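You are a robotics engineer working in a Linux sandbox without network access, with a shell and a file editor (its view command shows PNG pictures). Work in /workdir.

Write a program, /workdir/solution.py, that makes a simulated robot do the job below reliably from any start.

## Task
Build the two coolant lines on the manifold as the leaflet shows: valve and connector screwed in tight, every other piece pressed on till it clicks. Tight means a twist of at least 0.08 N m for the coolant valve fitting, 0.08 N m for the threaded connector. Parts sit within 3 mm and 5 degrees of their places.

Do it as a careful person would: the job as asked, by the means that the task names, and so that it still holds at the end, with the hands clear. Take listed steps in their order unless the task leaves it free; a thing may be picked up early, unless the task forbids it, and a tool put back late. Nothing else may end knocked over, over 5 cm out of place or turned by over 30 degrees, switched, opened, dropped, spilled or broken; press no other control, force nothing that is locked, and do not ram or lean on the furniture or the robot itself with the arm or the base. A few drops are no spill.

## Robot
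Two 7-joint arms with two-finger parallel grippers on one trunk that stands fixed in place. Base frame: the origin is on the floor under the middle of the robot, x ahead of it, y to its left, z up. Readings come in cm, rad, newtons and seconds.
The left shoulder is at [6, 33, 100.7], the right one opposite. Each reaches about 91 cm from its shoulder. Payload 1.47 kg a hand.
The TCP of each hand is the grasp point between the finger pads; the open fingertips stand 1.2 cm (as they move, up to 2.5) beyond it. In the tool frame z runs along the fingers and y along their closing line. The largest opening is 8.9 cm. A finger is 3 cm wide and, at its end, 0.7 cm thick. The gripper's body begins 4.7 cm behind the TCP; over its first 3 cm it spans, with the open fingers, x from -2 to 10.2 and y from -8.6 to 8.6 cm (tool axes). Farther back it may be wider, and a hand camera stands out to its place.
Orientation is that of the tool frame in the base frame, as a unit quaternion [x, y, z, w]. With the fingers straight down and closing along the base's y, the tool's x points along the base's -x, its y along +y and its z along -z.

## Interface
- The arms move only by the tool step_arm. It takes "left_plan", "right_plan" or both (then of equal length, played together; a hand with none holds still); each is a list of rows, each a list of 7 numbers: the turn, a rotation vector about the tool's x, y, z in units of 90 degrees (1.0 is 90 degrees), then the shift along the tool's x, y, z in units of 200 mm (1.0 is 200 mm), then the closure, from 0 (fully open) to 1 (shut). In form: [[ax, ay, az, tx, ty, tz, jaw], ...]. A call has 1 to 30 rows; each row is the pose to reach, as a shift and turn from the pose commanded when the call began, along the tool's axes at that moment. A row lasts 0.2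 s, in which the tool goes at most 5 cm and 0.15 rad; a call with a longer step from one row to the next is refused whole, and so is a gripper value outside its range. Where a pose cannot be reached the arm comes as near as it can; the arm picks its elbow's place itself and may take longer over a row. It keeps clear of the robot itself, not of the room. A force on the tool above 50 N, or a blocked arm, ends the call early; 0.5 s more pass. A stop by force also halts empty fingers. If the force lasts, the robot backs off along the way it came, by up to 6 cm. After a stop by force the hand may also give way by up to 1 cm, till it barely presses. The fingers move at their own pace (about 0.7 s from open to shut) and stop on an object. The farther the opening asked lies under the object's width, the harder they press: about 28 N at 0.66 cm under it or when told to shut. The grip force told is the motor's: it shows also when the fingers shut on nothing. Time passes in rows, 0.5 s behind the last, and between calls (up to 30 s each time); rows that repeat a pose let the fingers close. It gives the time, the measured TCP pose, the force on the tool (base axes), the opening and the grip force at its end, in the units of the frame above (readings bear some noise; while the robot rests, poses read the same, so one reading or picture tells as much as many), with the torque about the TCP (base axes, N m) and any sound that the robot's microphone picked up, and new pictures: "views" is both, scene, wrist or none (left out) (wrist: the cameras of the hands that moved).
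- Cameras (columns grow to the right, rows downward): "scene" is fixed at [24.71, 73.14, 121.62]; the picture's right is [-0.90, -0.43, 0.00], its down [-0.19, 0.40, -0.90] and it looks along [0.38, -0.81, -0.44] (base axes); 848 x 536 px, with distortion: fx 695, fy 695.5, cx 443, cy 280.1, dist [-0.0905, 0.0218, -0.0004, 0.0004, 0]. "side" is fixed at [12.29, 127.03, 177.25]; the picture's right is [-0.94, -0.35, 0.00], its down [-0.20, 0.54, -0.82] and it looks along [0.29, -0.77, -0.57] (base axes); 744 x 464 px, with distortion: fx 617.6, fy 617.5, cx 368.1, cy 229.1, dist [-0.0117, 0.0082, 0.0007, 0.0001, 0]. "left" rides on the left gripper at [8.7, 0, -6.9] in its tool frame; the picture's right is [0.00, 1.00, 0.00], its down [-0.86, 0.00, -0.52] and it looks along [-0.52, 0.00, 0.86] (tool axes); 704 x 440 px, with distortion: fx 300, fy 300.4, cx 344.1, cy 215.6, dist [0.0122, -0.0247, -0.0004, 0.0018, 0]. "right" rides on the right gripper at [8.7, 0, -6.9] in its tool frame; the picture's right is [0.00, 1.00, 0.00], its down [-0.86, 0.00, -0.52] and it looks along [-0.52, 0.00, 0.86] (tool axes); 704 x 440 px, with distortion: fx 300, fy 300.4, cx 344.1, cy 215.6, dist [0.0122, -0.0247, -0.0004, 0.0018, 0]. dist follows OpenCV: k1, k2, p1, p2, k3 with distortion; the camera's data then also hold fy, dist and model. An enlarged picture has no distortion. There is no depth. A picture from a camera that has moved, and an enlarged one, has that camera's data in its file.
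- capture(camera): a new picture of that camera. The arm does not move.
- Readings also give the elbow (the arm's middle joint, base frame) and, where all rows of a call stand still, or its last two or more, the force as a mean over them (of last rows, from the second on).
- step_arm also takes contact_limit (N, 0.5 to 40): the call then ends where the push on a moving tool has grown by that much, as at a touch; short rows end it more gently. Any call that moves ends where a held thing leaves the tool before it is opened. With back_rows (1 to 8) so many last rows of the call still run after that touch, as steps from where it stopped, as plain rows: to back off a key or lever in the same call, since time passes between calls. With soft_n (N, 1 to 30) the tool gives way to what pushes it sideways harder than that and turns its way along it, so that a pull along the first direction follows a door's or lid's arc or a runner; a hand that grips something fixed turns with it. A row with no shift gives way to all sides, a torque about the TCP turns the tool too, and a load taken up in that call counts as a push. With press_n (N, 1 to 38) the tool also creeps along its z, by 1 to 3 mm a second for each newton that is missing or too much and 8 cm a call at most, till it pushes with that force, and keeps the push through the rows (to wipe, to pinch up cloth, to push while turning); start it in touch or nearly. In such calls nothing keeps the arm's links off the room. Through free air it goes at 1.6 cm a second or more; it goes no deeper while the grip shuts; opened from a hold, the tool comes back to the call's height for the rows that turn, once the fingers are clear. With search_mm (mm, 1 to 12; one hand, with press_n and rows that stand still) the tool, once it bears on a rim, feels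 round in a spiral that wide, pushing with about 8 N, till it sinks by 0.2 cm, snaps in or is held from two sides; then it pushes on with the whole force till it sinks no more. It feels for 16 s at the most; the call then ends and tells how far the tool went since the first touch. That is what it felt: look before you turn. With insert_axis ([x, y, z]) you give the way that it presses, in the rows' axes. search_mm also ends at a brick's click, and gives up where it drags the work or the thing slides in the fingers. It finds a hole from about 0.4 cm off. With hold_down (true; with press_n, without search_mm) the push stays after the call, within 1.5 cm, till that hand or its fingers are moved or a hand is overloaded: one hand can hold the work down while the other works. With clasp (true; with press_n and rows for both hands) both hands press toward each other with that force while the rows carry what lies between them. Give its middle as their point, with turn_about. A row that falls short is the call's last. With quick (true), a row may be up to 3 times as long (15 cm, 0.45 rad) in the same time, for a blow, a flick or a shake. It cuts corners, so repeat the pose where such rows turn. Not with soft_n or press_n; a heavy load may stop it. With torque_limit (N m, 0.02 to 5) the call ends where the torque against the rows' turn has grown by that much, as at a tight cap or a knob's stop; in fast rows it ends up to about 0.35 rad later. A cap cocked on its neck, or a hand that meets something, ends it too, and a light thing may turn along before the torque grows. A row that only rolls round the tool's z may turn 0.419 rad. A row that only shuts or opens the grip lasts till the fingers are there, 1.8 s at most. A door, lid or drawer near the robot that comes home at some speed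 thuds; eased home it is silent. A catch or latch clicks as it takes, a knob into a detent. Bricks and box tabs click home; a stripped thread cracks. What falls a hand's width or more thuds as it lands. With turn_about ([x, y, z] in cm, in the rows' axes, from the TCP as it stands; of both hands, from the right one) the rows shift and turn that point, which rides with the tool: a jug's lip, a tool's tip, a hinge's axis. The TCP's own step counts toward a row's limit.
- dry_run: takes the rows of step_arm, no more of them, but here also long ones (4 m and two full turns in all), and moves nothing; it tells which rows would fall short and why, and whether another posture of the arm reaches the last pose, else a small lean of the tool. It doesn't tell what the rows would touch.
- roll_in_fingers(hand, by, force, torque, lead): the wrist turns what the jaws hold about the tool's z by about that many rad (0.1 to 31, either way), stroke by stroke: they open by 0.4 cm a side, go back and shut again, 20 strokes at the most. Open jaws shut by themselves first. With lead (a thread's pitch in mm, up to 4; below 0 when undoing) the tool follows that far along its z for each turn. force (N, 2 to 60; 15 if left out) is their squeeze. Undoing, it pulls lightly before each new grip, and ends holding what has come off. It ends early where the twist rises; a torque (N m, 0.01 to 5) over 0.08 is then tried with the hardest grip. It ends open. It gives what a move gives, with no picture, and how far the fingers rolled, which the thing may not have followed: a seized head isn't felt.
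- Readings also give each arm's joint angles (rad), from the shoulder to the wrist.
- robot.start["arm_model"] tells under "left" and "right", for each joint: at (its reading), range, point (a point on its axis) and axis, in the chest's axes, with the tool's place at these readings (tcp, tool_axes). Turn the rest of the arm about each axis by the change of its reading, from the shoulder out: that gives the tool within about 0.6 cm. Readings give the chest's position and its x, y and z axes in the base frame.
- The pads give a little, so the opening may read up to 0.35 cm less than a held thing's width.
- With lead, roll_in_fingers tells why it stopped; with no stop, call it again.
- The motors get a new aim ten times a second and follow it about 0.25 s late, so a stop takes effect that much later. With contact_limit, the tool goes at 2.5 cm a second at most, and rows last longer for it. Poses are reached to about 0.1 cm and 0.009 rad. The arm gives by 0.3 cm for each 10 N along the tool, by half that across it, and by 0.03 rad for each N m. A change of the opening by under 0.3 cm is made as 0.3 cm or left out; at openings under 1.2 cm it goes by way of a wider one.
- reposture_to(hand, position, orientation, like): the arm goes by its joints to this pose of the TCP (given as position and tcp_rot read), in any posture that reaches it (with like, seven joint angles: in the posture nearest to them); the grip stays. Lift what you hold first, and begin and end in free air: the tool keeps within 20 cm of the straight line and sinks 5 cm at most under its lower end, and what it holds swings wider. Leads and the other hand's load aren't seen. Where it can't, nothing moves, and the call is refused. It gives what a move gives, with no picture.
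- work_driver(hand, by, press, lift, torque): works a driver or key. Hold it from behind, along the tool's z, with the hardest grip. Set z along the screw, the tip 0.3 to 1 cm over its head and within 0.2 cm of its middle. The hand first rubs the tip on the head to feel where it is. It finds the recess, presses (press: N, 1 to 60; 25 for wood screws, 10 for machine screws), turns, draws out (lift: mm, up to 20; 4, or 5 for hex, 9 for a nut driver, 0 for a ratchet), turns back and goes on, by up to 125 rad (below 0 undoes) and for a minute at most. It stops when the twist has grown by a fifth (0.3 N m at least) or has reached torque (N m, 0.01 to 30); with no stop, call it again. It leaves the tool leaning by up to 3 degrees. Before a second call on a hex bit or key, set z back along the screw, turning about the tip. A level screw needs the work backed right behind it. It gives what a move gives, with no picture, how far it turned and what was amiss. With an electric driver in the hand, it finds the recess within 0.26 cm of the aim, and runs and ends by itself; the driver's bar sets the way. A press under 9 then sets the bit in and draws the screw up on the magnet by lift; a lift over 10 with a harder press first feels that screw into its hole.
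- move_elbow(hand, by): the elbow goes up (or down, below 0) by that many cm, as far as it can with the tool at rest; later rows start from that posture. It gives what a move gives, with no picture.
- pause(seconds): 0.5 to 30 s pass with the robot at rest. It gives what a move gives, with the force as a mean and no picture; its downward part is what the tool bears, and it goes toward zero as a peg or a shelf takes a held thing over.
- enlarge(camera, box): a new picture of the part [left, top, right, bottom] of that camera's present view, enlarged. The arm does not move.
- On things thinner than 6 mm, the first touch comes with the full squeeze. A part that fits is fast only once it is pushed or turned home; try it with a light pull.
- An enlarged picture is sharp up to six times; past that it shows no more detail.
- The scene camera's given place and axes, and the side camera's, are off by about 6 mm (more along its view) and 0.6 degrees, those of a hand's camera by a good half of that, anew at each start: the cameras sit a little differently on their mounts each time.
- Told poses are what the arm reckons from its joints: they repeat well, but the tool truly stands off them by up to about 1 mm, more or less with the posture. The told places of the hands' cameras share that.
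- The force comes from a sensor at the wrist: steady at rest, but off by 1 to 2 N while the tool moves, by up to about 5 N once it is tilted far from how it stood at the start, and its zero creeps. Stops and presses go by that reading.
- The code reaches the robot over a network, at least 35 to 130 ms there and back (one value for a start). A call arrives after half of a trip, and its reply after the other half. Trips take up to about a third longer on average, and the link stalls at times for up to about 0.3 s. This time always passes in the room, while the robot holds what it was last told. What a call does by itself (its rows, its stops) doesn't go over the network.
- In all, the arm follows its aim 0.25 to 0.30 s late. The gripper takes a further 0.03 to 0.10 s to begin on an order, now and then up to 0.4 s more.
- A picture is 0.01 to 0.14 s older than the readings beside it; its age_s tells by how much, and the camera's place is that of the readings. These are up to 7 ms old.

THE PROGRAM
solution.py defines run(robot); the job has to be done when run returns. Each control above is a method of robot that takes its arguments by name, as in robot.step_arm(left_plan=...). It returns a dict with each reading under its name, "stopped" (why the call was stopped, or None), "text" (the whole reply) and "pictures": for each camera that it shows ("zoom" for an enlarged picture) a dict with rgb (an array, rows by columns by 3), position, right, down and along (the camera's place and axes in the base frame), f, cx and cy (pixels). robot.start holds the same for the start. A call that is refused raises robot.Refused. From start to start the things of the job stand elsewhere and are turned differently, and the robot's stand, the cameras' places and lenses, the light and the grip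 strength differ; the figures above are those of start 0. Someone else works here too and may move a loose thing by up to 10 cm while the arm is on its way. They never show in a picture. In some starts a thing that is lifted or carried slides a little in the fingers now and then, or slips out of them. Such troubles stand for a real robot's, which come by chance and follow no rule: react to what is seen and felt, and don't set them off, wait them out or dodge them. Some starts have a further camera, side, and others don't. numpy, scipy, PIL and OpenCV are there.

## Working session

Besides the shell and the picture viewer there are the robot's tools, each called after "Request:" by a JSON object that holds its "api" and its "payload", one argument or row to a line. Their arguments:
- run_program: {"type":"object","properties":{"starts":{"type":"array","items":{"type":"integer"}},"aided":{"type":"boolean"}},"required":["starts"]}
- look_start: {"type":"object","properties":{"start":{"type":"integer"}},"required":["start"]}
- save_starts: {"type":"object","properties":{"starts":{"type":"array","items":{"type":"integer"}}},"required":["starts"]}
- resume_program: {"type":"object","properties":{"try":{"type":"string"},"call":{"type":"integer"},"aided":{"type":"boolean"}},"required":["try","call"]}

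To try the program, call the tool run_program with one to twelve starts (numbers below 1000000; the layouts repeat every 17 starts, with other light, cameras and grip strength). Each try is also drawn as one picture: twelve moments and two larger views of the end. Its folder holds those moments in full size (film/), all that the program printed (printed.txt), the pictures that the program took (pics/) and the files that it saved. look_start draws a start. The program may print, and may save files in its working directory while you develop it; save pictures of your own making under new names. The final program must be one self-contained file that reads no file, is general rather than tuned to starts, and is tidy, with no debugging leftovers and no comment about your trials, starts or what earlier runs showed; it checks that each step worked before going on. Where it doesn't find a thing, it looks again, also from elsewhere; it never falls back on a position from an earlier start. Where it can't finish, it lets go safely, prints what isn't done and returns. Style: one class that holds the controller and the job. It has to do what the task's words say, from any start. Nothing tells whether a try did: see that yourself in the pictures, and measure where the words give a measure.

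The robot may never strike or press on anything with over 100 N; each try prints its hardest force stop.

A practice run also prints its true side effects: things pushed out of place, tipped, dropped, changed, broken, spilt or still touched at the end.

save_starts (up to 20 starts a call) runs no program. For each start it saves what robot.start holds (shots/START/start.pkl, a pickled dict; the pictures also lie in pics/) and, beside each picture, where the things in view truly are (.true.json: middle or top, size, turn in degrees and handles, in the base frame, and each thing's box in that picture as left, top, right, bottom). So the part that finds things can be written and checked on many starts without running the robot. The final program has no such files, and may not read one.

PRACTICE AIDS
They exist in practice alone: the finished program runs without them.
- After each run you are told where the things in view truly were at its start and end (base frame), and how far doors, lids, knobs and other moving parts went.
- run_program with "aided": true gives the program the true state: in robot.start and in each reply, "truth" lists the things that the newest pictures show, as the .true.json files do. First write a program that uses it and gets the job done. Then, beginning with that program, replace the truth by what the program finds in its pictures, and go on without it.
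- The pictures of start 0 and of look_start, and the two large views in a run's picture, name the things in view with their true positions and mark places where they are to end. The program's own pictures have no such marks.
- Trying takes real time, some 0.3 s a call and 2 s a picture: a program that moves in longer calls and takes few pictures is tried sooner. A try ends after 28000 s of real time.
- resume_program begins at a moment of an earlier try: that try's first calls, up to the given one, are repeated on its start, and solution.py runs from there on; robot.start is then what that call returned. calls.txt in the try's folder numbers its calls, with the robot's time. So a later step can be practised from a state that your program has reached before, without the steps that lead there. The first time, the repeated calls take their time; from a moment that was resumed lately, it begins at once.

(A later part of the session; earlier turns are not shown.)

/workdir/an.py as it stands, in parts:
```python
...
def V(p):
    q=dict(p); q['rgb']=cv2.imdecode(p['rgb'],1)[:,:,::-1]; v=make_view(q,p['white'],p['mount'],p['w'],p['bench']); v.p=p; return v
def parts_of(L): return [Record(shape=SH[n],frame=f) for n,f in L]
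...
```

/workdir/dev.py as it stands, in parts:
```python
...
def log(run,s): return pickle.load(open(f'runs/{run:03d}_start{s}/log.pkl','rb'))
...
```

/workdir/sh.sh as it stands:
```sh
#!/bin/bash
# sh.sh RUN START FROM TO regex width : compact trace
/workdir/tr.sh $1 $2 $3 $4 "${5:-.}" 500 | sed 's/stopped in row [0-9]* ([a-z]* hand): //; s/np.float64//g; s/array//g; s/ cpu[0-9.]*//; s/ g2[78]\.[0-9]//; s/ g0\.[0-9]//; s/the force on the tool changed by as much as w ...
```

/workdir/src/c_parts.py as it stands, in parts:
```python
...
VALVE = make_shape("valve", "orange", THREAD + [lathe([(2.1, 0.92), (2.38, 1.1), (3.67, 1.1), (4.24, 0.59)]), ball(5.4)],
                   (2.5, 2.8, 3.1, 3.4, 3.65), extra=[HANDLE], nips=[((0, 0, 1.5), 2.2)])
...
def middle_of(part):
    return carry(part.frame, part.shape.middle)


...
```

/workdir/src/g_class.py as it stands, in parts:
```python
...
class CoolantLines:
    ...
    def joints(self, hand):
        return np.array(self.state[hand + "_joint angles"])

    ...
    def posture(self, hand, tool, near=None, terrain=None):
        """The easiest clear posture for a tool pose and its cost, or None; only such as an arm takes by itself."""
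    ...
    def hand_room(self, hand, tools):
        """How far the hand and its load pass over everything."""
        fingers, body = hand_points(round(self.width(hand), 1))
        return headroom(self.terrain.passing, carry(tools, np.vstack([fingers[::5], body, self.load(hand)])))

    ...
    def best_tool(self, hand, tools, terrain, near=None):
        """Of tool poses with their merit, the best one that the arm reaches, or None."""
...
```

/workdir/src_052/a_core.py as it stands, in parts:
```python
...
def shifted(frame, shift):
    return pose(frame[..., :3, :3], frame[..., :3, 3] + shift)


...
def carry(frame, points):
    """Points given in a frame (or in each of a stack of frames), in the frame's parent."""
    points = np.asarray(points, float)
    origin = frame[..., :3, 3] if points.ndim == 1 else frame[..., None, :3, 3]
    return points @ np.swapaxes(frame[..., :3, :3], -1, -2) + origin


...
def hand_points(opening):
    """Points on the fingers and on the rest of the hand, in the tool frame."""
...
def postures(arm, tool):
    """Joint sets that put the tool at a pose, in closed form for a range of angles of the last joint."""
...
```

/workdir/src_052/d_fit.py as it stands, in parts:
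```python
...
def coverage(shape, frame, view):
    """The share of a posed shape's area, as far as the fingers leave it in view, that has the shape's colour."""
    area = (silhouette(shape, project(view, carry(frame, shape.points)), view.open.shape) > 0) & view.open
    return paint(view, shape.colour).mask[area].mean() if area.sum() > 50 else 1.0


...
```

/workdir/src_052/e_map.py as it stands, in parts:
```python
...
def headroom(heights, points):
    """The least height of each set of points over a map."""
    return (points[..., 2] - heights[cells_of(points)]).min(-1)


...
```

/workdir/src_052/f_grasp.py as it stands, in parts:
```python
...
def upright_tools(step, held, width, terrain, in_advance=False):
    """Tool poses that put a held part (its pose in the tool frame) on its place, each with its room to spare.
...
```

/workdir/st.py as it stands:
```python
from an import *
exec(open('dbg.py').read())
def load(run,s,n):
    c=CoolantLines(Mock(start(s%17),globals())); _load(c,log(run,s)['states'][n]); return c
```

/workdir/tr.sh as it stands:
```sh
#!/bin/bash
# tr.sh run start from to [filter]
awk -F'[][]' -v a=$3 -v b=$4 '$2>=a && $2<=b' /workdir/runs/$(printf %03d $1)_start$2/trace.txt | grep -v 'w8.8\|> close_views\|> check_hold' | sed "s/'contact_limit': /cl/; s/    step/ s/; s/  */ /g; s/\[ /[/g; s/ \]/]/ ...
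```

```bash
cd /workdir && for s in 0 2 4 5 6; do n=$(grep "> set_on flat" runs/053_start$s/trace.txt | head -1 | sed 's/\[\([0-9]*\)\].*/\1/'); echo "== $s"; ./sh.sh 53 $s $n $((n+75)) 'check_hold|^\[[0-9]*\] s |examine f|!!' 200 | sed "s/ aim-p.*//; s/ Tz[-0-9.]*//; s/'//g" | awk '/check_hold/{print; next} /examine/{print substr($0,1,120); next} /snap/{print; d=1; next} !d{k++; if(k<9||k%4==0)print}' | tail -n +2 | cut -c1-120; done; python an.py 53 3 '[131,132]' 2 600 >/dev/null
```

```text
== 0
[779] s r {cl8} p[-0.95 3.65 15.26] F[0.6 -0.4 0.8] w1.99
[780] < check_hold axis[0.96 0. 0.28] x[0. -1. 0.] foot[0.84 0. 1.25]
[781] s r {cl8} p[-0.97 3.63 14.6] F[1. -0.5 0.6] w1.99
[782] s r {cl8} p[-0.94 3.6 14.43] F[0. 0.7 4.4] w1.99
[783] s r {cl8} p[-0.93 3.64 14.4] F[-1. -0.7 7.8] w1.99
[784] s r {cl4} p[-0.92 3.65 14.35] F[0.9 -0. 0.5] w1.99 TOUCH
[785] s r p[-0.93 3.63 14.36] F[1.2 0.1 3.] w1.99
[786] s r p[-0.89 3.65 14.34] F[-2.4 -1.3 6.] w1.99
[787] s r p[-0.88 3.64 14.32] F[-0.6 -0.3 6.6] w1.99
[791] s r p[-0.82 3.66 13.93] F[-1. -2.2 7.6] w1.99
[795] s r p[-0.74 3.63 13.5] F[0.4 0.2 7.9] w1.99
[799] s r p[-0.77 3.63 13.4] F[-1.3 -1. 13.3] w1.99
[803] s r p[-0.92 3.63 13.17] F[-1.2 0.4 16.5] w1.99
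[807] s r p[-0.91 3.63 13.1] F[-0.1 -0.1 19.5] w1.99
[811] s r p[-0.9 3.64 13.03] F[-1.1 -1.2 25.1] w1.99
[815] s r p[-0.91 3.64 12.7] F[0.8 -0. 26.6] w1.99 heard: snap heard: snap
[823] > examine flat nozzle
[835] < examine flat nozzle {score: 0.631, aside: 0.057, high: -0.038, tilt: 0.013, twist: 0.18, askew: 0.18}
[845] > examine flat nozzle
== 2
[753] s r {cl8} p[-1.53 3.67 15.71] F[-0.3 2. 0.1] w2.01
[754] < check_hold axis[1. 0. 0.07] x[0. -1. 0.] foot[0.61 -0. 1.57]
[755] s r {cl8} p[-1.6 3.6 15.1] F[-0.1 2.2 -0.2] w2.01
[756] s r {cl8} p[-1.54 3.55 14.61] F[-0.1 2.1 0.1] w2.01
[757] s r {cl4} p[-1.53 3.57 14.57] F[-0.3 1.4 0.4] w2.01 TOUCH
[758] s r p[-1.53 3.57 14.56] F[-0.4 1.7 2.6] w2.01
[759] s r p[-1.51 3.59 14.51] F[-0.5 1.6 4.1] w2.01
[760] s r p[-1.52 3.57 14.47] F[-0.1 2. 5.7] w2.01
[761] s r p[-1.55 3.56 14.34] F[0.2 2.5 5.6] w2.01
[765] s r p[-1.43 3.58 13.95] F[-0.6 0.9 6.9] w2.01
[769] s r p[-1.46 3.54 13.78] F[0.3 2. 7.6] w2.01
[773] s r p[-1.42 3.56 13.73] F[-1.7 1.2 14.6] w2.01
[777] s r p[-1.41 3.58 13.6] F[-0.8 1. 19.1] w2.01
[781] s r p[-1.39 3.54 13.27] F[-0.4 2.4 21.2] w2.01 heard: snap heard: snap
[784] > examine flat nozzle
[794] < examine flat nozzle {score: 0.599, aside: 0.029, high: 0.024, tilt: 0.027, twist: 0.106, askew: 0.109}
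[808] > examine flat nozzle
[815] < examine flat nozzle {score: 0.607, aside: 0.011, high: 0.018, tilt: 0.019, twist: 0.0, askew: 0.019}
== 4
[957] s r {cl8} p[-1.53 3.56 15.73] F[0.78 -0.78 -0.4] w1.99
[958] < check_hold axis[1. 0. 0.07] x[0. -1. 0.] foot[0.63 -0. 1.56]
[959] s r {cl8} p[-1.5 3.61 15.16] F[0.71 -0.71 -0.6] w1.99
[960] s r {cl8} p[-1.52 3.63 14.56] F[0.57 -0.71 -0.4] w1.99
[961] s r {cl4} p[-1.52 3.63 14.48] F[0.64 -0.64 0.2] w1.99 TOUCH
[962] s r p[-1.52 3.63 14.47] F[0.43 -0.71 2.5] w1.99
[963] s r p[-1.52 3.63 14.45] F[0.07 -0.64 4.1] w1.99
[964] s r p[-1.46 3.62 14.4] F[-0.07 -0.64 5.3] w1.99
[965] s r p[-1.49 3.63 14.24] F[0.14 -0.28 5.6] w1.99
[969] s r p[-1.47 3.65 13.87] F[0.07 -1.06 6.6] w1.99
[973] s r p[-1.49 3.65 13.79] F[0.57 -0.28 11.6] w1.99
[977] s r p[-1.45 3.63 13.6] F[0.35 -0.64 18.7] w1.99
[981] s r p[-1.42 3.66 13.48] F[1.21 -1.77 0.3] w1.99
[983] > examine flat nozzle
[992] < examine flat nozzle {score: 0.588, aside: 0.08, high: 0.248, tilt: 0.022, twist: 0.02, askew: 0.03}
[997] s r {cl8} p[-0.14 3.62 20.53] F[0.36 -0.78 -0.5] w2.24
[1001] s r p[0. 3.7 19.54] F[-1.97 -2.83 7.4] w0.88
[1003] s r p[0.05 3.69 19.26] F[-2.4 -2.69 14.3] w0.88 heard: snap heard: snap
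[1007] > examine flat nozzle
[1013] < examine flat nozzle {score: 0.565, aside: 0.091, high: -0.118, tilt: 0.005, twist: -0.004, askew: 0.007}
== 5
[1180] s l {cl8} p[-1.9 3.58 16.52] F[0.8 -0.6 0.7] w2.01
[1181] < check_hold axis[-0.88 -0. -0.47] x[0. 1. -0.] foot[-0.77 -0. 1.63]
[1182] s l {cl8} p[-1.68 3.67 15.88] F[0.7 -0.9 0.8] w2.01
[1183] s l {cl8} p[-1.9 3.59 15.89] F[0.8 -0.7 0.6] w2.01
[1184] s l {cl8} p[-1.76 3.59 15.54] F[0.3 -0.2 2.7] w2.01
[1185] s l {cl8} p[-1.74 3.58 15.43] F[0.2 0.1 4.4] w2.01
[1186] s l {cl4} p[-1.77 3.59 15.35] F[0.8 -0.3 1.4] w2.01 TOUCH
[1187] s l p[-1.77 3.6 15.35] F[0.7 -0.4 3.2] w2.01
[1188] s l p[-1.74 3.59 15.34] F[-1.5 1.5 6.2] w2.01
[1192] s l p[-1.78 3.59 15.24] F[0.3 0.3 9.8] w2.01
[1196] s l p[-1.76 3.59 14.93] F[0.8 -0.4 11.1] w2.01
[1200] s l p[-1.71 3.61 14.71] F[0.5 -0.2 12.] w2.01
[1204] s l p[-1.67 3.6 14.61] F[-1.3 0.7 17.5] w2.01
[1208] s l p[-1.67 3.61 14.49] F[-0.8 0.4 22.] w2.01
[1212] s l p[-1.71 3.62 14.41] F[0.2 0.1 26.] w2.01
[1216] s l p[-1.66 3.6 14.3] F[0.7 -0.6 1.5] w2.01
[1220] s l {cl8} p[-1.58 3.51 21.8] F[0.6 -0.8 0.6] w4.28
[1220] > examine flat nozzle
[1228] < examine flat nozzle {score: 0.678, aside: 0.018, high: 0.402, tilt: 0.075, twist: -0.168, askew: 0.184}
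[1234] s l p[-0.33 3.69 19.67] F[1.2 -0.7 0.8] w0.92
[1238] s l p[0.06 3.6 19.69] F[-2.5 0.81 15.4] w0.92
[1240] s l p[0.03 3.6 19.29] F[-3.6 0.71 20.3] w0.92 heard: snap heard: snap
[1244] > examine flat nozzle
== 6
[899] !! Setback: the arm cannot get above the place.
[900] s r {cl15} p[10.9 11.12 8.99] F[1.83 -1.42 2.1] w1.99
[903] s r {cl8} p[-0.2 -18.31 5.17] F[0.64 1.34 -0.1] w1.99
[904] s r {cl2.5} p[-0.28 -18.19 3.93] F[0.36 1.34 0.4] w1.99 TOUCH
[905] s r p[-0.28 -18.19 3.93] F[0.36 1.34 0.] w2.88
[906] s r {cl8} p[-0.25 -18.22 7.95] F[0.36 1.2 -0.3] w2.92
[907] s r {cl15} p[-0.25 -18.19 8.91] F[0.29 1.13 -0.3] w2.92
[957] s r p[-0.39 -18.24 9.51] F[0.07 0.64 0.] w3.29
[961] s r {cl8} p[-0.34 -18.28 5.5] F[-0.07 0.78 0.] w2.04
[963] < check_hold axis[0.96 0. -0.27] x[0. -1. -0.] foot[0.6 0. 1.81]
[969] < check_hold axis[0.96 0. -0.27] x[0. -1. -0.] foot[0.6 0. 1.81]
[971] s r {cl8} p[-1.86 3.64 15.23] F[3.66 -3.41 4.2] w2.04
```

View /workdir/v/a.png

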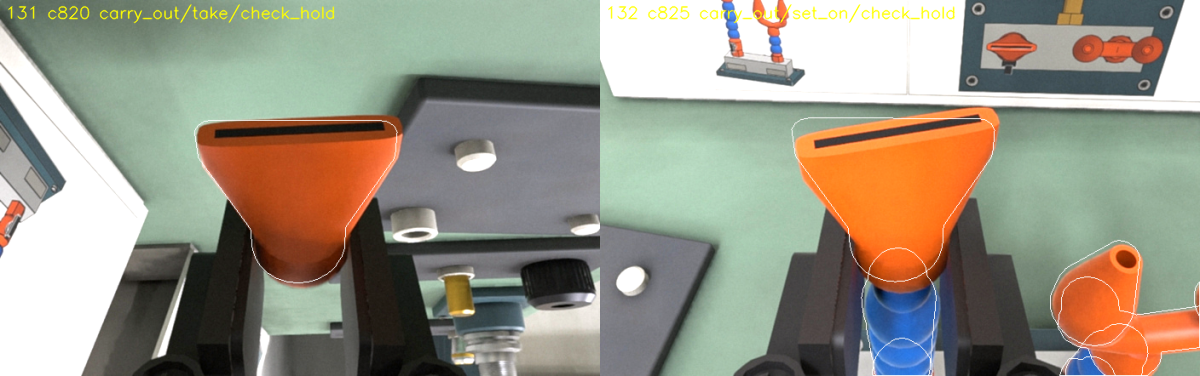

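```bash
cd /workdir; ./sh.sh 51 2 740 830 '!!|pinch|check_hold|examine|heard|TRUTH' 200 | head -20; ./sh.sh 45 2 750 791 '.' 200 | sed "s/ aim-p.*//; s/ q\[.*//" | tail -28 | cut -c1-150; diff <(grep -n -i "flat" src_047/*.py | cut -d: -f3-) <(grep -n -i "flat" src/*.py| cut -d: -f3-); grep -n "BLOCK_\|BASE_" src/b_view.py src/d_fit.py | head -5
```

```text
[747] fitting_pinch left merit2.66 val3.42 w2.03 d0.77 z[-0.34 -0. -0.94] axis[1. -0. -0.09] foot[0.26 -0. 1.72]
[756] fitting_pinch left merit2.66 val3.61 w2.03 d0.72 z[-0.34 0.01 -0.94] axis[1. -0. -0.08] foot[0.28 0. 1.77]
[766] < check_hold axis[1. -0. -0.08] x[0. -1. -0.] foot[0.25 0. 1.71]
[772] < check_hold axis[1. -0. -0.08] x[0. -1. -0.] foot[0.25 0. 1.71]
[790] s l p[-1.66 3.51 13.66] F[-1.1 -0. 17.] Tz-0.06 w2.01 heard: snap heard: snap aim-p[-0.18 0.02 -1.1] n3 q[0.63 1.04 0.2 1.9 0.73 -1.47 -0.27]
[793] s l {cl8} p[-1.61 3.57 15.7] F[-1. 0.8 3.3] Tz-0.07 w3.07 g18.0 heard: pop TOUCH heard: pop aim-p[0. 0. 0.] n6 q[0.63 0.98 0.21 1.92 0.76 -1.45 -0.29]
[763] s l {cl8} p[1.23 22.19 5.06] F[-0.7 -0.2 -0.4] Tz0.0 w3.04
[764] s l {cl8} p[1.25 22.16 8.55] F[-0.2 -0.2 -0.6] Tz0.0 w3.04
[765] < check_hold axis[0.97 -0. 0.25] x[0. -1. 0.] foot[-2.87 0. 1.31]
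[765] > set_on flat nozzle
[766] go l n8 p[5.71 9.03 13.5]
[767] elbow -0.5 moved0.06
[769] go l n25 p[-1.98 3.57 19.41]
[770] elbow -3.4 moved0.13
[771] s l {cl8} p[-1.96 3.59 18.9] F[-1.1 0.6 0.8] Tz-0.09 w3.04
[772] < check_hold axis[0.97 -0. 0.25] x[0. -1. 0.] foot[-2.87 0. 1.31]
[773] s l {cl8} p[-1.97 3.59 18.34] F[-0.4 0.5 0.6] Tz-0.07 w3.04
[774] s l {cl8} p[-1.96 3.59 17.69] F[-0.9 0.4 0.9] Tz-0.05 w3.04
[775] s l {cl4} p[-2.07 3.68 17.19] F[-0.9 0.5 0.5] Tz-0.05 w2.9 TOUCH
[776] s l {'press_n': 8, 'search_mm': 4} p[-1.82 3.57 16.62] F[-2. 1.1 7.9] Tz-0.05 w1.85 the left tool went since the first touch: [0.23, -0.08, -0.3
[777] s l p[-1.83 3.57 16.62] F[-2. 1.1 8.1] Tz-0.06 w1.85
[778] s l p[-1.85 3.59 16.63] F[-0. 0.2 3.4] Tz-0.08 w1.85
[779] s l p[-1.86 3.6 16.61] F[-1.2 0.4 9.3] Tz-0.08 w1.85
[780] s l p[-1.84 3.59 16.59] F[-2. 0.4 13.6] Tz-0.06 w1.85
[781] s l p[-1.78 3.59 16.48] F[-2.6 0.49 16.4] Tz-0.08 w1.85 heard: snap heard: snap
[782] s l p[-1.81 3.62 16.47] F[-0.6 -0.6 4.2] Tz-0.05 w1.85
[783] s l p[-1.8 3.61 16.48] F[-0.7 0.1 1.5] Tz-0.08 w1.85
[784] s l p[-1.8 3.61 16.49] F[-0.8 0.6 0.9] Tz-0.06 w2.67
[785] s l {cl8} p[-1.86 3.59 21.04] F[-0.6 0.6 0.7] Tz-0.08 w2.67
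[785] > examine flat nozzle
[787] go l n11 p[-7.93 4.06 16.23]
[790] go l n23 p[-3.31 5. 22.84]
[791] !! Setback: the flat nozzle does not stand in its place.
[791] > recover 
32,33c32
<     keep = (depths.max(1) > (0.08 if part.shape is FLAT_NOZZLE else 0.28)) & (headroom(terrain.fingers[1], points) > 0.1)
<         return plan is not None and plan.merit > (1.0 if part.shape is FLAT_NOZZLE else 2.0)
---
>     if step.shape is FLAT_NOZZLE:  # The pads slide past the bead below, which is no wider than the foot that they hold.
src/b_view.py:82:BASE_HALF, BASE_TOP = (3.5, 7.0), 1.2
src/b_view.py:83:BLOCK_HALF, BLOCK_TOP = (1.7, 5.5), 3.6
src/b_view.py:85:PORTS, PORT_RADIUS = np.array([(0, 3.6, BLOCK_TOP), (0, -3.6, BLOCK_TOP)]), 0.68
src/b_view.py:98:    marks = [box_points((-1.3, -5.1, BLOCK_TOP), (1.3, 5.1, BLOCK_TOP), 1.5), outline((3.0, 6.6), BASE_TOP),
src/b_view.py:116:            places = on_level(view, spots, height + BLOCK_TOP) - BLOCK_TOP * Z
```

```bash
cd /workdir && F='s/ aim-p.*//; s/ q\[.*//'; ./sh.sh 53 4 100 160 '.' 200 | grep -v ' go \|elbow' | sed "$F" | tail -22| cut -c1-170; echo; ./sh.sh 53 4 205 224 '.' 200 | grep -v ' go \|elbow' | sed "$F" | tail -12| cut -c1-170; echo;  ./sh.sh 53 4 318 351 '.' 200 | sed "s/ aim-p.*//" | tail -28| cut -c1-170
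```

```text
[133] s r {cl8} p[-3.14 -12.6 5.15] F[-0.21 -0.07 -0.2] Tz0.03 w3.25
[134] s r {cl3} p[-3.19 -12.6 2.96] F[0.21 -0.07 -0.3] Tz-0.02 w3.25
[135] s r p[-3.18 -12.59 2.95] F[0.21 -0.21 -0.3] Tz-0.01 w1.99
[136] s r {cl8} p[-3.23 -12.64 4.45] F[0.21 0.07 -0.5] Tz-0.01 w1.99
[137] s r {cl8} p[-3.15 -12.62 7.97] F[0.35 -0.07 -0.4] Tz-0.02 w1.99
[138] < check_hold axis[1. -0. -0.06] x[-0.02 -0.94 -0.35] foot[0.48 -0. 1.75]
[138] > lay_down 
[141] s r {cl8} p[1.51 16.84 5.2] F[-0.14 -0.14 -0.5] Tz0.01 w1.99
[142] s r {cl2.5} p[1.57 16.78 3.93] F[0.14 0. -0.4] Tz0.03 w1.99
[143] s r p[1.56 16.79 3.94] F[0.28 0.14 -0.3] Tz0.04 w2.87
[144] s r {cl8} p[1.55 16.76 8.] F[0. 0. -0.3] Tz0.01 w2.87
[144] > move_aside round nozzle
[144] > take round nozzle
[144] moving_pinch right merit1.46 val1.29 w3.45 d0.61 z[-0.03 -0.5 -0.87] axis[-0.14 0.96 0.24] foot[-0.66 -1.45 1.65]
[151] moving_pinch right merit1.42 val1.36 w3.46 d0.48 z[-0.03 -0.5 -0.87] axis[0.15 -0.95 0.26] foot[0.71 1.43 1.74]
[156] s r p[1.63 8.98 8.66] F[-0. 0.42 -0.5] Tz0.01 w4.3
[157] s r {cl8} p[1.52 8.99 5.35] F[-0. 0.57 -0.3] Tz0.01 w4.3
[158] s r {cl3} p[1.76 8.99 3.2] F[0.28 0.57 -0.2] Tz-0.01 w4.3
[159] s r p[1.78 9.23 3.85] F[-1.13 0.28 10.3] Tz0.0 w2.03
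[159] !! Setback: the fingers did not close on the round nozzle.
[159] > recover 
[160] s r p[1.73 9.35 4.17] F[0.07 0.21 -0.4] Tz-0.01 w2.76

[207] < survey [('bra', 0.9), ('fla', 0.91), ('rou', 0.96), ('rou', 0.93), ('con', 0.9), ('val', 0.76), ('lon', 0.89), ('sho', 0.86)]
[207] > move_aside round nozzle
[207] > take round nozzle
[207] moving_pinch right merit1.48 val1.32 w3.46 d0.66 z[-0.04 -0.67 -0.74] axis[-0.21 0.95 0.23] foot[-0.45 -1.42 1.62]
[214] moving_pinch right merit1.51 val1.44 w3.46 d0.46 z[-0.03 -0.5 -0.87] axis[0.16 -0.95 0.27] foot[0.73 1.42 1.76]
[220] s r p[1.65 8.94 8.72] F[-0.07 0.64 -0.5] Tz0.01 w4.3
[221] s r {cl8} p[1.63 8.94 5.41] F[0.49 0.64 -0.4] Tz-0.02 w4.3
[222] s r {cl3} p[1.57 8.93 3.2] F[0.07 0.64 -0.3] Tz0.01 w4.3
[223] s r p[1.62 9.21 3.85] F[-1.27 0.7 9.9] Tz-0.01 w2.03
[223] !! Setback: the fingers did not close on the round nozzle.
[223] > recover 
[224] s r p[1.67 9.21 3.82] F[0.07 0.64 -0.3] Tz0.01 w2.76

[325] elbow 9.2 moved0.04 q[-0.85 -0.48 0.87 2.57 -1.1 0.39 1.82] dq2.89
[327] go r n23 p[2.34 -0.16 26.99] q[-1.18 -0.87 1.27 2.66 0.11 0.15 0.93] dq0.04
[328] elbow 7.8 moved0.08 q[-0.81 -0.45 0.82 2.56 -1.14 0.42 1.84] dq2.93
[330] go r n23 p[2.37 -0.27 27.] q[-1.18 -0.86 1.26 2.66 0.1 0.15 0.94] dq0.03
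[331] elbow 7.6 moved0.06 q[-0.82 -0.46 0.83 2.56 -1.13 0.41 1.84] dq2.92
[333] go r n23 p[2.58 -0.36 27.11] q[-1.19 -0.86 1.26 2.65 0.1 0.15 0.94] dq0.03
[334] elbow 7.9 moved0.12 q[-0.79 -0.44 0.8 2.56 -1.15 0.43 1.85] dq2.93
[336] go r n22 p[2.71 -0.54 27.02] q[-1.18 -0.83 1.22 2.66 -0.05 0.15 1.05] dq0.01
[337] elbow 6.7 moved0.06 q[-0.83 -0.45 0.83 2.56 -1.12 0.41 1.83] dq2.89
[339] go r n22 p[2.8 -0.59 26.96] q[-1.19 -0.83 1.24 2.66 -0.02 0.15 1.03] dq0.03
[340] elbow 6.9 moved0.06 q[-0.84 -0.45 0.84 2.56 -1.12 0.41 1.83] dq2.89
[340] !! Setback: the arm does not take the posture.
[340] > carry_out valve
[340] > take valve
[340] fitting_pinch None
[340] > move_aside valve
[340] > take valve
[340] moving_pinch None
[340] > take valve
[340] moving_pinch right merit1.98 val1.75 w5.43 d0.75 z[-0.5 -0.05 -0.87] axis[-0.02 -1. -0.03] foot[1.04 2.7 1.42]
[342] go r n12 p[-9.47 -2.81 7.2] q[-0.43 0.05 0.59 2.58 -0.64 0.65 0.61] dq0.02
[345] go r n22 p[-5.18 3.78 7.58] q[-0.37 0.22 0.42 2.34 -0.15 0.61 2.45] dq0.01
[346] moving_pinch right merit1.98 val1.48 w5.44 d0.75 z[-0.5 -0.05 -0.87] axis[-0.02 -1. -0.04] foot[1.05 2.69 1.45]
[348] go r n16 p[-5.01 -0.86 8.35] q[-0.78 0.48 0.67 2.04 -0. 1.16 0.6] dq0.01
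[349] elbow 0.5 moved0.09 q[-0.64 0.44 0.52 2.03 0.07 1.17 0.54] dq0.42
[350] !! Setback: the valve has been moved.
[350] > recover 
[351] > survey 
```

```bash
cd /workdir && F='s/ aim-p.*//; s/ q\[.*//'; ./sh.sh 53 5 180 206 '.' 200 | grep -v ' go \|elbow' | sed "$F" | tail -12| cut -c1-170; echo; ./sh.sh 53 5 385 411 '.' 200 | grep -v ' go \|elbow' | sed "$F" | tail -16| cut -c1-170; echo;  ./sh.sh 53 6 884 900 '.' 200 | sed "s/ aim-p.*//" | tail -14| cut -c1-170; python an.py 53 4 | tr ' ' '\n' | grep -E ':c(1[45]|2[12])[0-9]:' | tr '\n' ' '; python an.py 53 5 | tr ' ' '\n' | grep -E ':c(19|20|39|40)[0-9]:' | tr '\n' ' '
```

```text
[190] s r {cl8} p[10.73 -11.35 6.95] F[-0.1 1. -0.8] Tz-0.07 w3.93
[190] > move_aside round nozzle
[190] > take round nozzle
[190] moving_pinch right merit0.88 val1.00 w3.44 d0.36 z[0.14 -0.31 -0.94] axis[0.09 0.96 0.25] foot[1.2 -1.46 1.7]
[197] moving_pinch right merit0.89 val1.01 w3.45 d0.37 z[0.14 -0.31 -0.94] axis[0.09 0.96 0.26] foot[1.19 -1.45 1.69]
[202] s r p[1.85 -13.34 8.81] F[0. 0.8 -0.9] Tz-0.02 w4.11
[203] s r {cl8} p[1.84 -13.29 5.49] F[-0.3 0.7 -0.8] Tz0.0 w4.08
[204] s r {cl3} p[1.79 -13.25 3.29] F[-0.4 0.8 -1.] Tz0.0 w4.08
[205] s r p[2.34 -13.15 4.63] F[0.4 -0.8 13.7] Tz-0.02 w1.33
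[205] !! Setback: the fingers did not close on the round nozzle.
[205] > recover 
[206] s r p[2.62 -13.07 5.15] F[0. 0.5 -1.1] Tz0.0 w2.01

[392] s l {cl8} p[13.75 18.55 7.16] F[-0.2 -0.1 -0.3] Tz-0.03 w2.87
[392] > move_aside long hose
[392] > take long hose
[392] moving_pinch None
[392] > take long hose
[392] moving_pinch right merit3.03 val2.59 w1.99 d0.56 z[0.24 0.24 -0.94] axis[-0.94 0. -0.34] foot[3.95 0. 3.6]
[401] moving_pinch right merit3.24 val3.00 w1.99 d0.63 z[0.24 0.25 -0.94] axis[-0.94 0. -0.34] foot[4.58 -0. 3.71]
[405] s r p[10.46 1.16 8.44] F[0.1 0.5 -0.5] Tz-0.01 w3.16
[406] s r {cl8} p[10.5 1.13 5.15] F[0.4 0.4 -0.4] Tz0.0 w3.16
[407] s r {cl3} p[10.52 1.02 3.01] F[0.2 0.7 -0.4] Tz-0.01 w3.16
[408] s r p[10.52 1.02 3.01] F[0.7 0.8 -0.5] Tz0.01 w2.01
[409] s r {cl8} p[10.52 1.04 4.54] F[0.5 0.4 -0.6] Tz0.01 w2.01
[410] s r {cl8} p[10.48 1.01 7.15] F[0.7 0.4 -0.7] Tz0.01 w0.0 g22.4 the held thing left the tool
[410] !! Setback: the hand was held up on its way.
[410] > recover 
[411] s r p[10.48 1. 7.13] F[0.5 0.5 -0.7] Tz0.0 w0.8

[889] fitting_pinch right merit2.40 val2.95 w2.03 d0.66 z[0.47 -0.48 -0.74] axis[-0.9 0. -0.43] foot[-0.71 0. 1.63]
[891] go r n17 p[11.01 11.07 13.57] q[0.5 0.73 -0.43 1.52 -0.49 1.11 2.] dq0.02
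[893] s r p[10.93 11.08 13.47] F[1.76 -1.35 2.5] Tz-0.03 w3.17
[894] s r {cl8} p[10.99 11.11 5.2] F[1.83 -1.42 2.4] Tz-0.05 w3.17
[895] s r {cl3} p[10.94 11.1 3.] F[1.97 -1.43 2.4] Tz-0.06 w3.17
[896] s r p[10.94 11.1 3.] F[1.62 -1.64 2.7] Tz-0.03 w1.99
[897] s r {cl8} p[10.96 11.09 4.51] F[1.62 -1.35 2.] Tz-0.05 w1.99
[898] s r {cl8} p[10.88 11.08 8.04] F[1.9 -1.35 2.2] Tz-0.05 w1.99
[899] < check_hold axis[-0.9 0. -0.43] x[-0. 1. 0.] foot[-0.7 0. 1.65]
[899] > set_on flat nozzle
[899] !! Setback: the arm cannot get above the place.
[899] > recover 
[900] s r {cl15} p[10.9 11.12 8.99] F[1.83 -1.42 2.1] Tz-0.06 w1.99
[900] > lay_down 
31:c147:close_ 32:c151:close_ 33:c155:take 52:c211:close_ 53:c214:close_ 54:c219:take 44:c193:close_ 45:c197:close_ 46:c201:take 89:c399:close_ 90:c401:close_ 91:c404:take 
```

```bash
cd /workdir && cat > t32.py <<'EOF'
from st import *
np.set_printoptions(precision=2,suppress=True,linewidth=200)
c=load(53,6,899); step=c.steps[7]; hand='right'
tools=upright_tools(step,c.held.pose,c.held.width,c.terrain)
plan=c.best_tool(hand,tools,c.terrain,c.joints(hand))
print(len(tools),plan.tool,plan.joints,c.hand_room(hand,plan.tool))
print('rise',max(5.5, 2.0 - headroom(c.terrain.passing, carry(plan.tool, np.vstack(hand_points(3.0))))))
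for dz in np.arange(0,10,0.5):
    t=shifted(plan.tool,dz*Z); a=c.posture(hand,t,plan.joints); b=c.posture(hand,t,plan.joints,c.terrain)
    print(dz,len(postures(c.arms[hand],c.bench[hand]@t)),a and a.joints,b and round(b.cost,2))
EOF
python t32.py; ./sh.sh 53 4 224 330 '>|!!' 200 | grep -v close_views | cut -c1-100 | tail -12;  python an.py 53 4 | tr ' ' '\n' | grep -E ':c(3[345])[0-9]:' | tr '\n' ' '
```

```text
1 [[-0.43  0.    0.9  -1.79]
 [ 0.    1.    0.    3.6 ]
 [-0.9  -0.   -0.43 14.08]
 [ 0.    0.    0.    1.  ]] [-0.05  0.13  0.41  2.53 -1.75  1.02 -0.55] -3.311622048040606
rise 5.5
0.0 3 [-0.05  0.13  0.41  2.53 -1.75  1.02 -0.55] 1.03
0.5 5 [ 0.88  0.12 -0.53  2.53 -1.7   0.92 -0.55] 1.27
1.0 4 [ 0.2   0.61  0.39  2.34  1.38 -1.29  2.85] 2.8
1.5 2 [ 0.31  0.57  0.28  2.34  1.42 -1.22  2.85] 2.66
2.0 3 [ 0.49  0.54  0.09  2.35  1.47 -1.13  2.85] 2.57
2.5 1 [ 0.12  0.58  0.48  2.34  1.39 -1.31  2.8 ] 2.7
3.0 2 [ 0.25  0.53  0.34  2.34  1.43 -1.24  2.8 ] 2.53
3.5 3 [ 0.48  0.49  0.1   2.35  1.49 -1.13  2.8 ] 2.39
4.0 1 [ 0.04  0.55  0.56  2.34  1.4  -1.33  2.75] 2.64
4.5 2 [ 0.19  0.5   0.41  2.34  1.45 -1.25  2.75] 2.42
5.0 2 [ 0.53  0.45  0.05  2.35  1.53 -1.1   2.75] 2.24
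5.5 2 [ 1.23  0.54 -0.68  2.34  1.73 -0.79  2.7 ] 2.57
6.0 2 [ 0.13  0.47  0.47  2.34  1.47 -1.26  2.7 ] 2.33
6.5 0 None None
7.0 1 [ 1.16  0.47 -0.61  2.33  1.72 -0.85  2.65] 2.38
7.5 2 [ 0.92  0.4  -0.36  2.33  1.66 -0.96  2.65] 2.16
8.0 1 [ 1.22  0.46 -0.68  2.32  1.75 -0.84  2.6 ] 2.37
8.5 1 [ 1.06  0.4  -0.51  2.32  1.71 -0.92  2.6 ] 2.2
9.0 2 [ 0.68  0.34 -0.1   2.32  1.63 -1.05  2.6 ] 1.96
9.5 1 [ 1.15  0.39 -0.6   2.31  1.74 -0.89  2.55] 2.23
[225] > survey 
[270] > move_aside flat nozzle
[270] > take flat nozzle
[288] > lay_down 
[293] > move_aside round nozzle
[293] > take round nozzle
[293] > take round nozzle
[308] > lay_down 
[314] > move_aside connector
[314] > take connector
83:c343:close_ 84:c346:close_ 85:c350:take 86:c355:survey 87:c356:survey 88:c359:survey 
```

```bash
cd /workdir && python an.py 53 4 '[83,84,85]' 3 450 >/dev/null; cat > t33.py <<'EOF'
from st import *
np.set_printoptions(precision=2,suppress=True,linewidth=200)
P=log(53,4)['pics']
for i in(83,84,85):
    p=P[i]; v=V(p); q=[x for x in parts_of(p['parts']) if x.shape is VALVE][0]
    print(i,coverage(VALVE,q.frame,v),carry(p['bench'],middle_of(q)),[(t['centre'],t['yaw']) for t in p['truth'] if 'valve' in t['name']])
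EOF
python t33.py; sed -n '/^def coverage/,/^def /p' src/d_fit.py
```

```text
83 0.89223224 [ 47.09 -33.71  73.17] [([46.7, -33.5, 73.2], -39.0)]
84 0.93077385 [ 47.09 -33.71  73.17] [([46.7, -33.5, 73.2], -39.0)]
85 0.59169865 [ 47.07 -33.77  73.16] [([46.7, -33.5, 73.2], -39.0)]
def coverage(shape, frame, view):
    """The share of a posed shape's area, as far as the fingers leave it in view, that has the shape's colour."""
    area = (silhouette(shape, project(view, carry(frame, shape.points)), view.open.shape) > 0) & view.open
    return paint(view, shape.colour).mask[area].mean() if area.sum() > 50 else 1.0


def turn_to_handle(frame, views):
```

View /workdir/v/a.png

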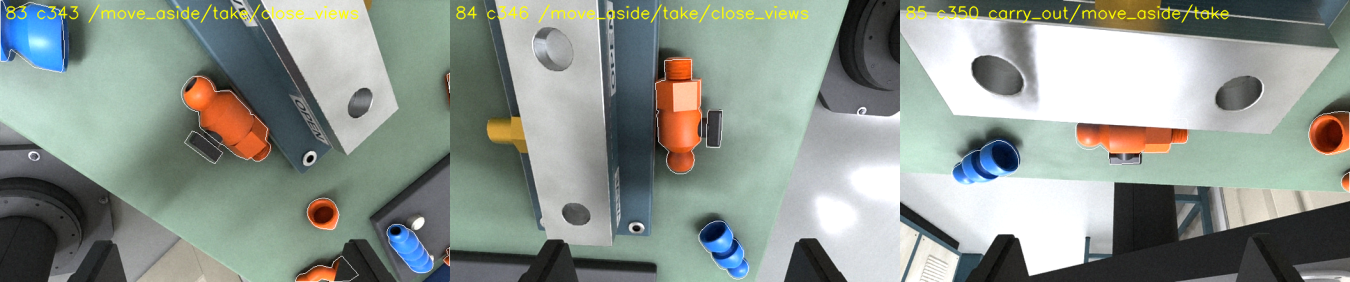

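```bash
cd /workdir && sed -n 1,80p src/b_view.py; sed -n '/^def refine/,/^def /p' src/d_fit.py
```

```text
# ---------------------------------------------------------------- pictures

def white_of(rgb):
    """The camera's colour cast and brightness, from the grey of floor and walls and the green of the bench."""
    pixels = cv2.GaussianBlur(rgb.astype(np.float32), (0, 0), 1.5)[::4, ::4].reshape(-1, 3)
    pixels, white = pixels[pixels.mean(1) > 50], np.ones(3)
    for tolerance in (0.25, 0.12, 0.06, 0.06):
        seen = pixels / white
        grey = pixels[np.ptp(seen, axis=1) < tolerance * seen.mean(1)]
        white = np.median(grey / grey.mean(1, keepdims=True), 0) if len(grey) else white
    seen = pixels / white
    bench = seen[is_bench(seen), 1]
    return white * np.median(bench if len(bench) else seen[:, 1]) / 100


def is_bench(rgb):
    r, g, b = np.moveaxis(rgb, -1, 0)
    return (g > 1.075 * r) & (g > 1.055 * b) & (g < 1.4 * r)


def is_teal(rgb):
    r, g, b = np.moveaxis(rgb, -1, 0)
    return (b > 1.2 * r) & (g > 1.1 * r) & (b > g) & (b < 1.35 * g)


def is_grey(rgb, darkest, lightest):
    light = rgb.mean(-1)
    return (np.ptp(rgb, axis=-1) < 0.1 * light + 3) & (light > darkest) & (light < lightest) & ~is_bench(rgb)


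def project(view, points):
    seen = carry(view.to_camera, points)
    return view.centre + view.focal * seen[..., :2] / np.maximum(seen[..., 2:], 0.5)


def rays(view, pixels):
    """The directions in which pixels look, with a depth of one."""
    flat = (np.asarray(pixels, float) - view.centre) / view.focal
    return np.concatenate([flat, np.ones_like(flat[..., :1])], -1) @ view.to_camera[:3, :3]


def on_level(view, pixels, height):
    ray = rays(view, pixels)
    return view.eye + ray * (height - view.eye[2]) / np.minimum(ray[..., 2:], -1e-3)


def sample(view, image, points):
    """An image's values where a grid of points appears in it; zero outside."""
    at = project(view, points).astype(np.float32)
    return cv2.remap(np.asarray(image, np.float32), at[..., 0], at[..., 1], cv2.INTER_LINEAR)


def mounted(view, mount):
    """Sets a view's camera from its told pose and the mount's error: a turn, a shift and a zoom."""
    camera = view.told @ pose(rot(mount[:3]), mount[3:6])
    view.eye, view.to_camera, view.focal = camera[:3, 3], inverse(camera), view.told_focal * (1 + mount[6])
    return view


def make_view(picture, white, mount, opening, bench):
    rgb, focal, centre = picture["rgb"], picture["f"], np.array([picture["cx"], picture["cy"]])
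    if "dist" in picture:
        lens = np.array([[focal, 0, centre[0]], [0, focal, centre[1]], [0, 0, 1]])
        rgb = cv2.undistort(rgb, lens, np.array(picture["dist"], float))
    axes = rot(rot_vector(np.array([picture["right"], picture["down"], picture["along"]]).T))
    view = mounted(Record(rgb=(rgb / white).astype(np.float32), told=inverse(bench) @ pose(axes, picture["position"]),
                          told_focal=focal, centre=centre, paints={}), mount)
    view.soft = cv2.GaussianBlur(view.rgb, (0, 0), 0.9)
    hidden = np.zeros(rgb.shape[:2], np.uint8)
    side, tip = opening / 2, fingertip(opening)
    for sign in (1, -1):
        for low, high in (((-1.8, side - 0.25, tip - 4.5), (1.8, side + 1.5, tip + 0.3)),
                          ((-1.8, side - 0.25, -5), (1.8, side + 3.5, tip - 3.7))):
            corners = carry(view.told @ inverse(CAMERA), np.array(list(product(*zip(low, high)))) * [1, sign, 1])
            cv2.fillConvexPoly(hidden, cv2.convexHull(project(view, corners).astype(np.int32)), 1)
    view.open = hidden == 0
    return view


# ---------------------------------------------------------------- the manifold
def refine(part, views, others, reach=0.5, hold=None):
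    """Fits a part anew to the views, and tells how well they agree with it."""
    for spreads in ((reach, reach / 2, 0.2, 0.15), (0.15, 0.1, 0.07, 0.07, 0.05)):
        found = evidence(part.shape, part.frame, views, others, max(0.4, spreads[0]))
        part.frame = fit(part.shape, part.frame, found, spreads, hold)
        if part.shape is VALVE:
            part.frame = turn_to_handle(part.frame, views)
    return agreement(part.shape, part.frame, found)


def unexplained(view, colour, parts):
```

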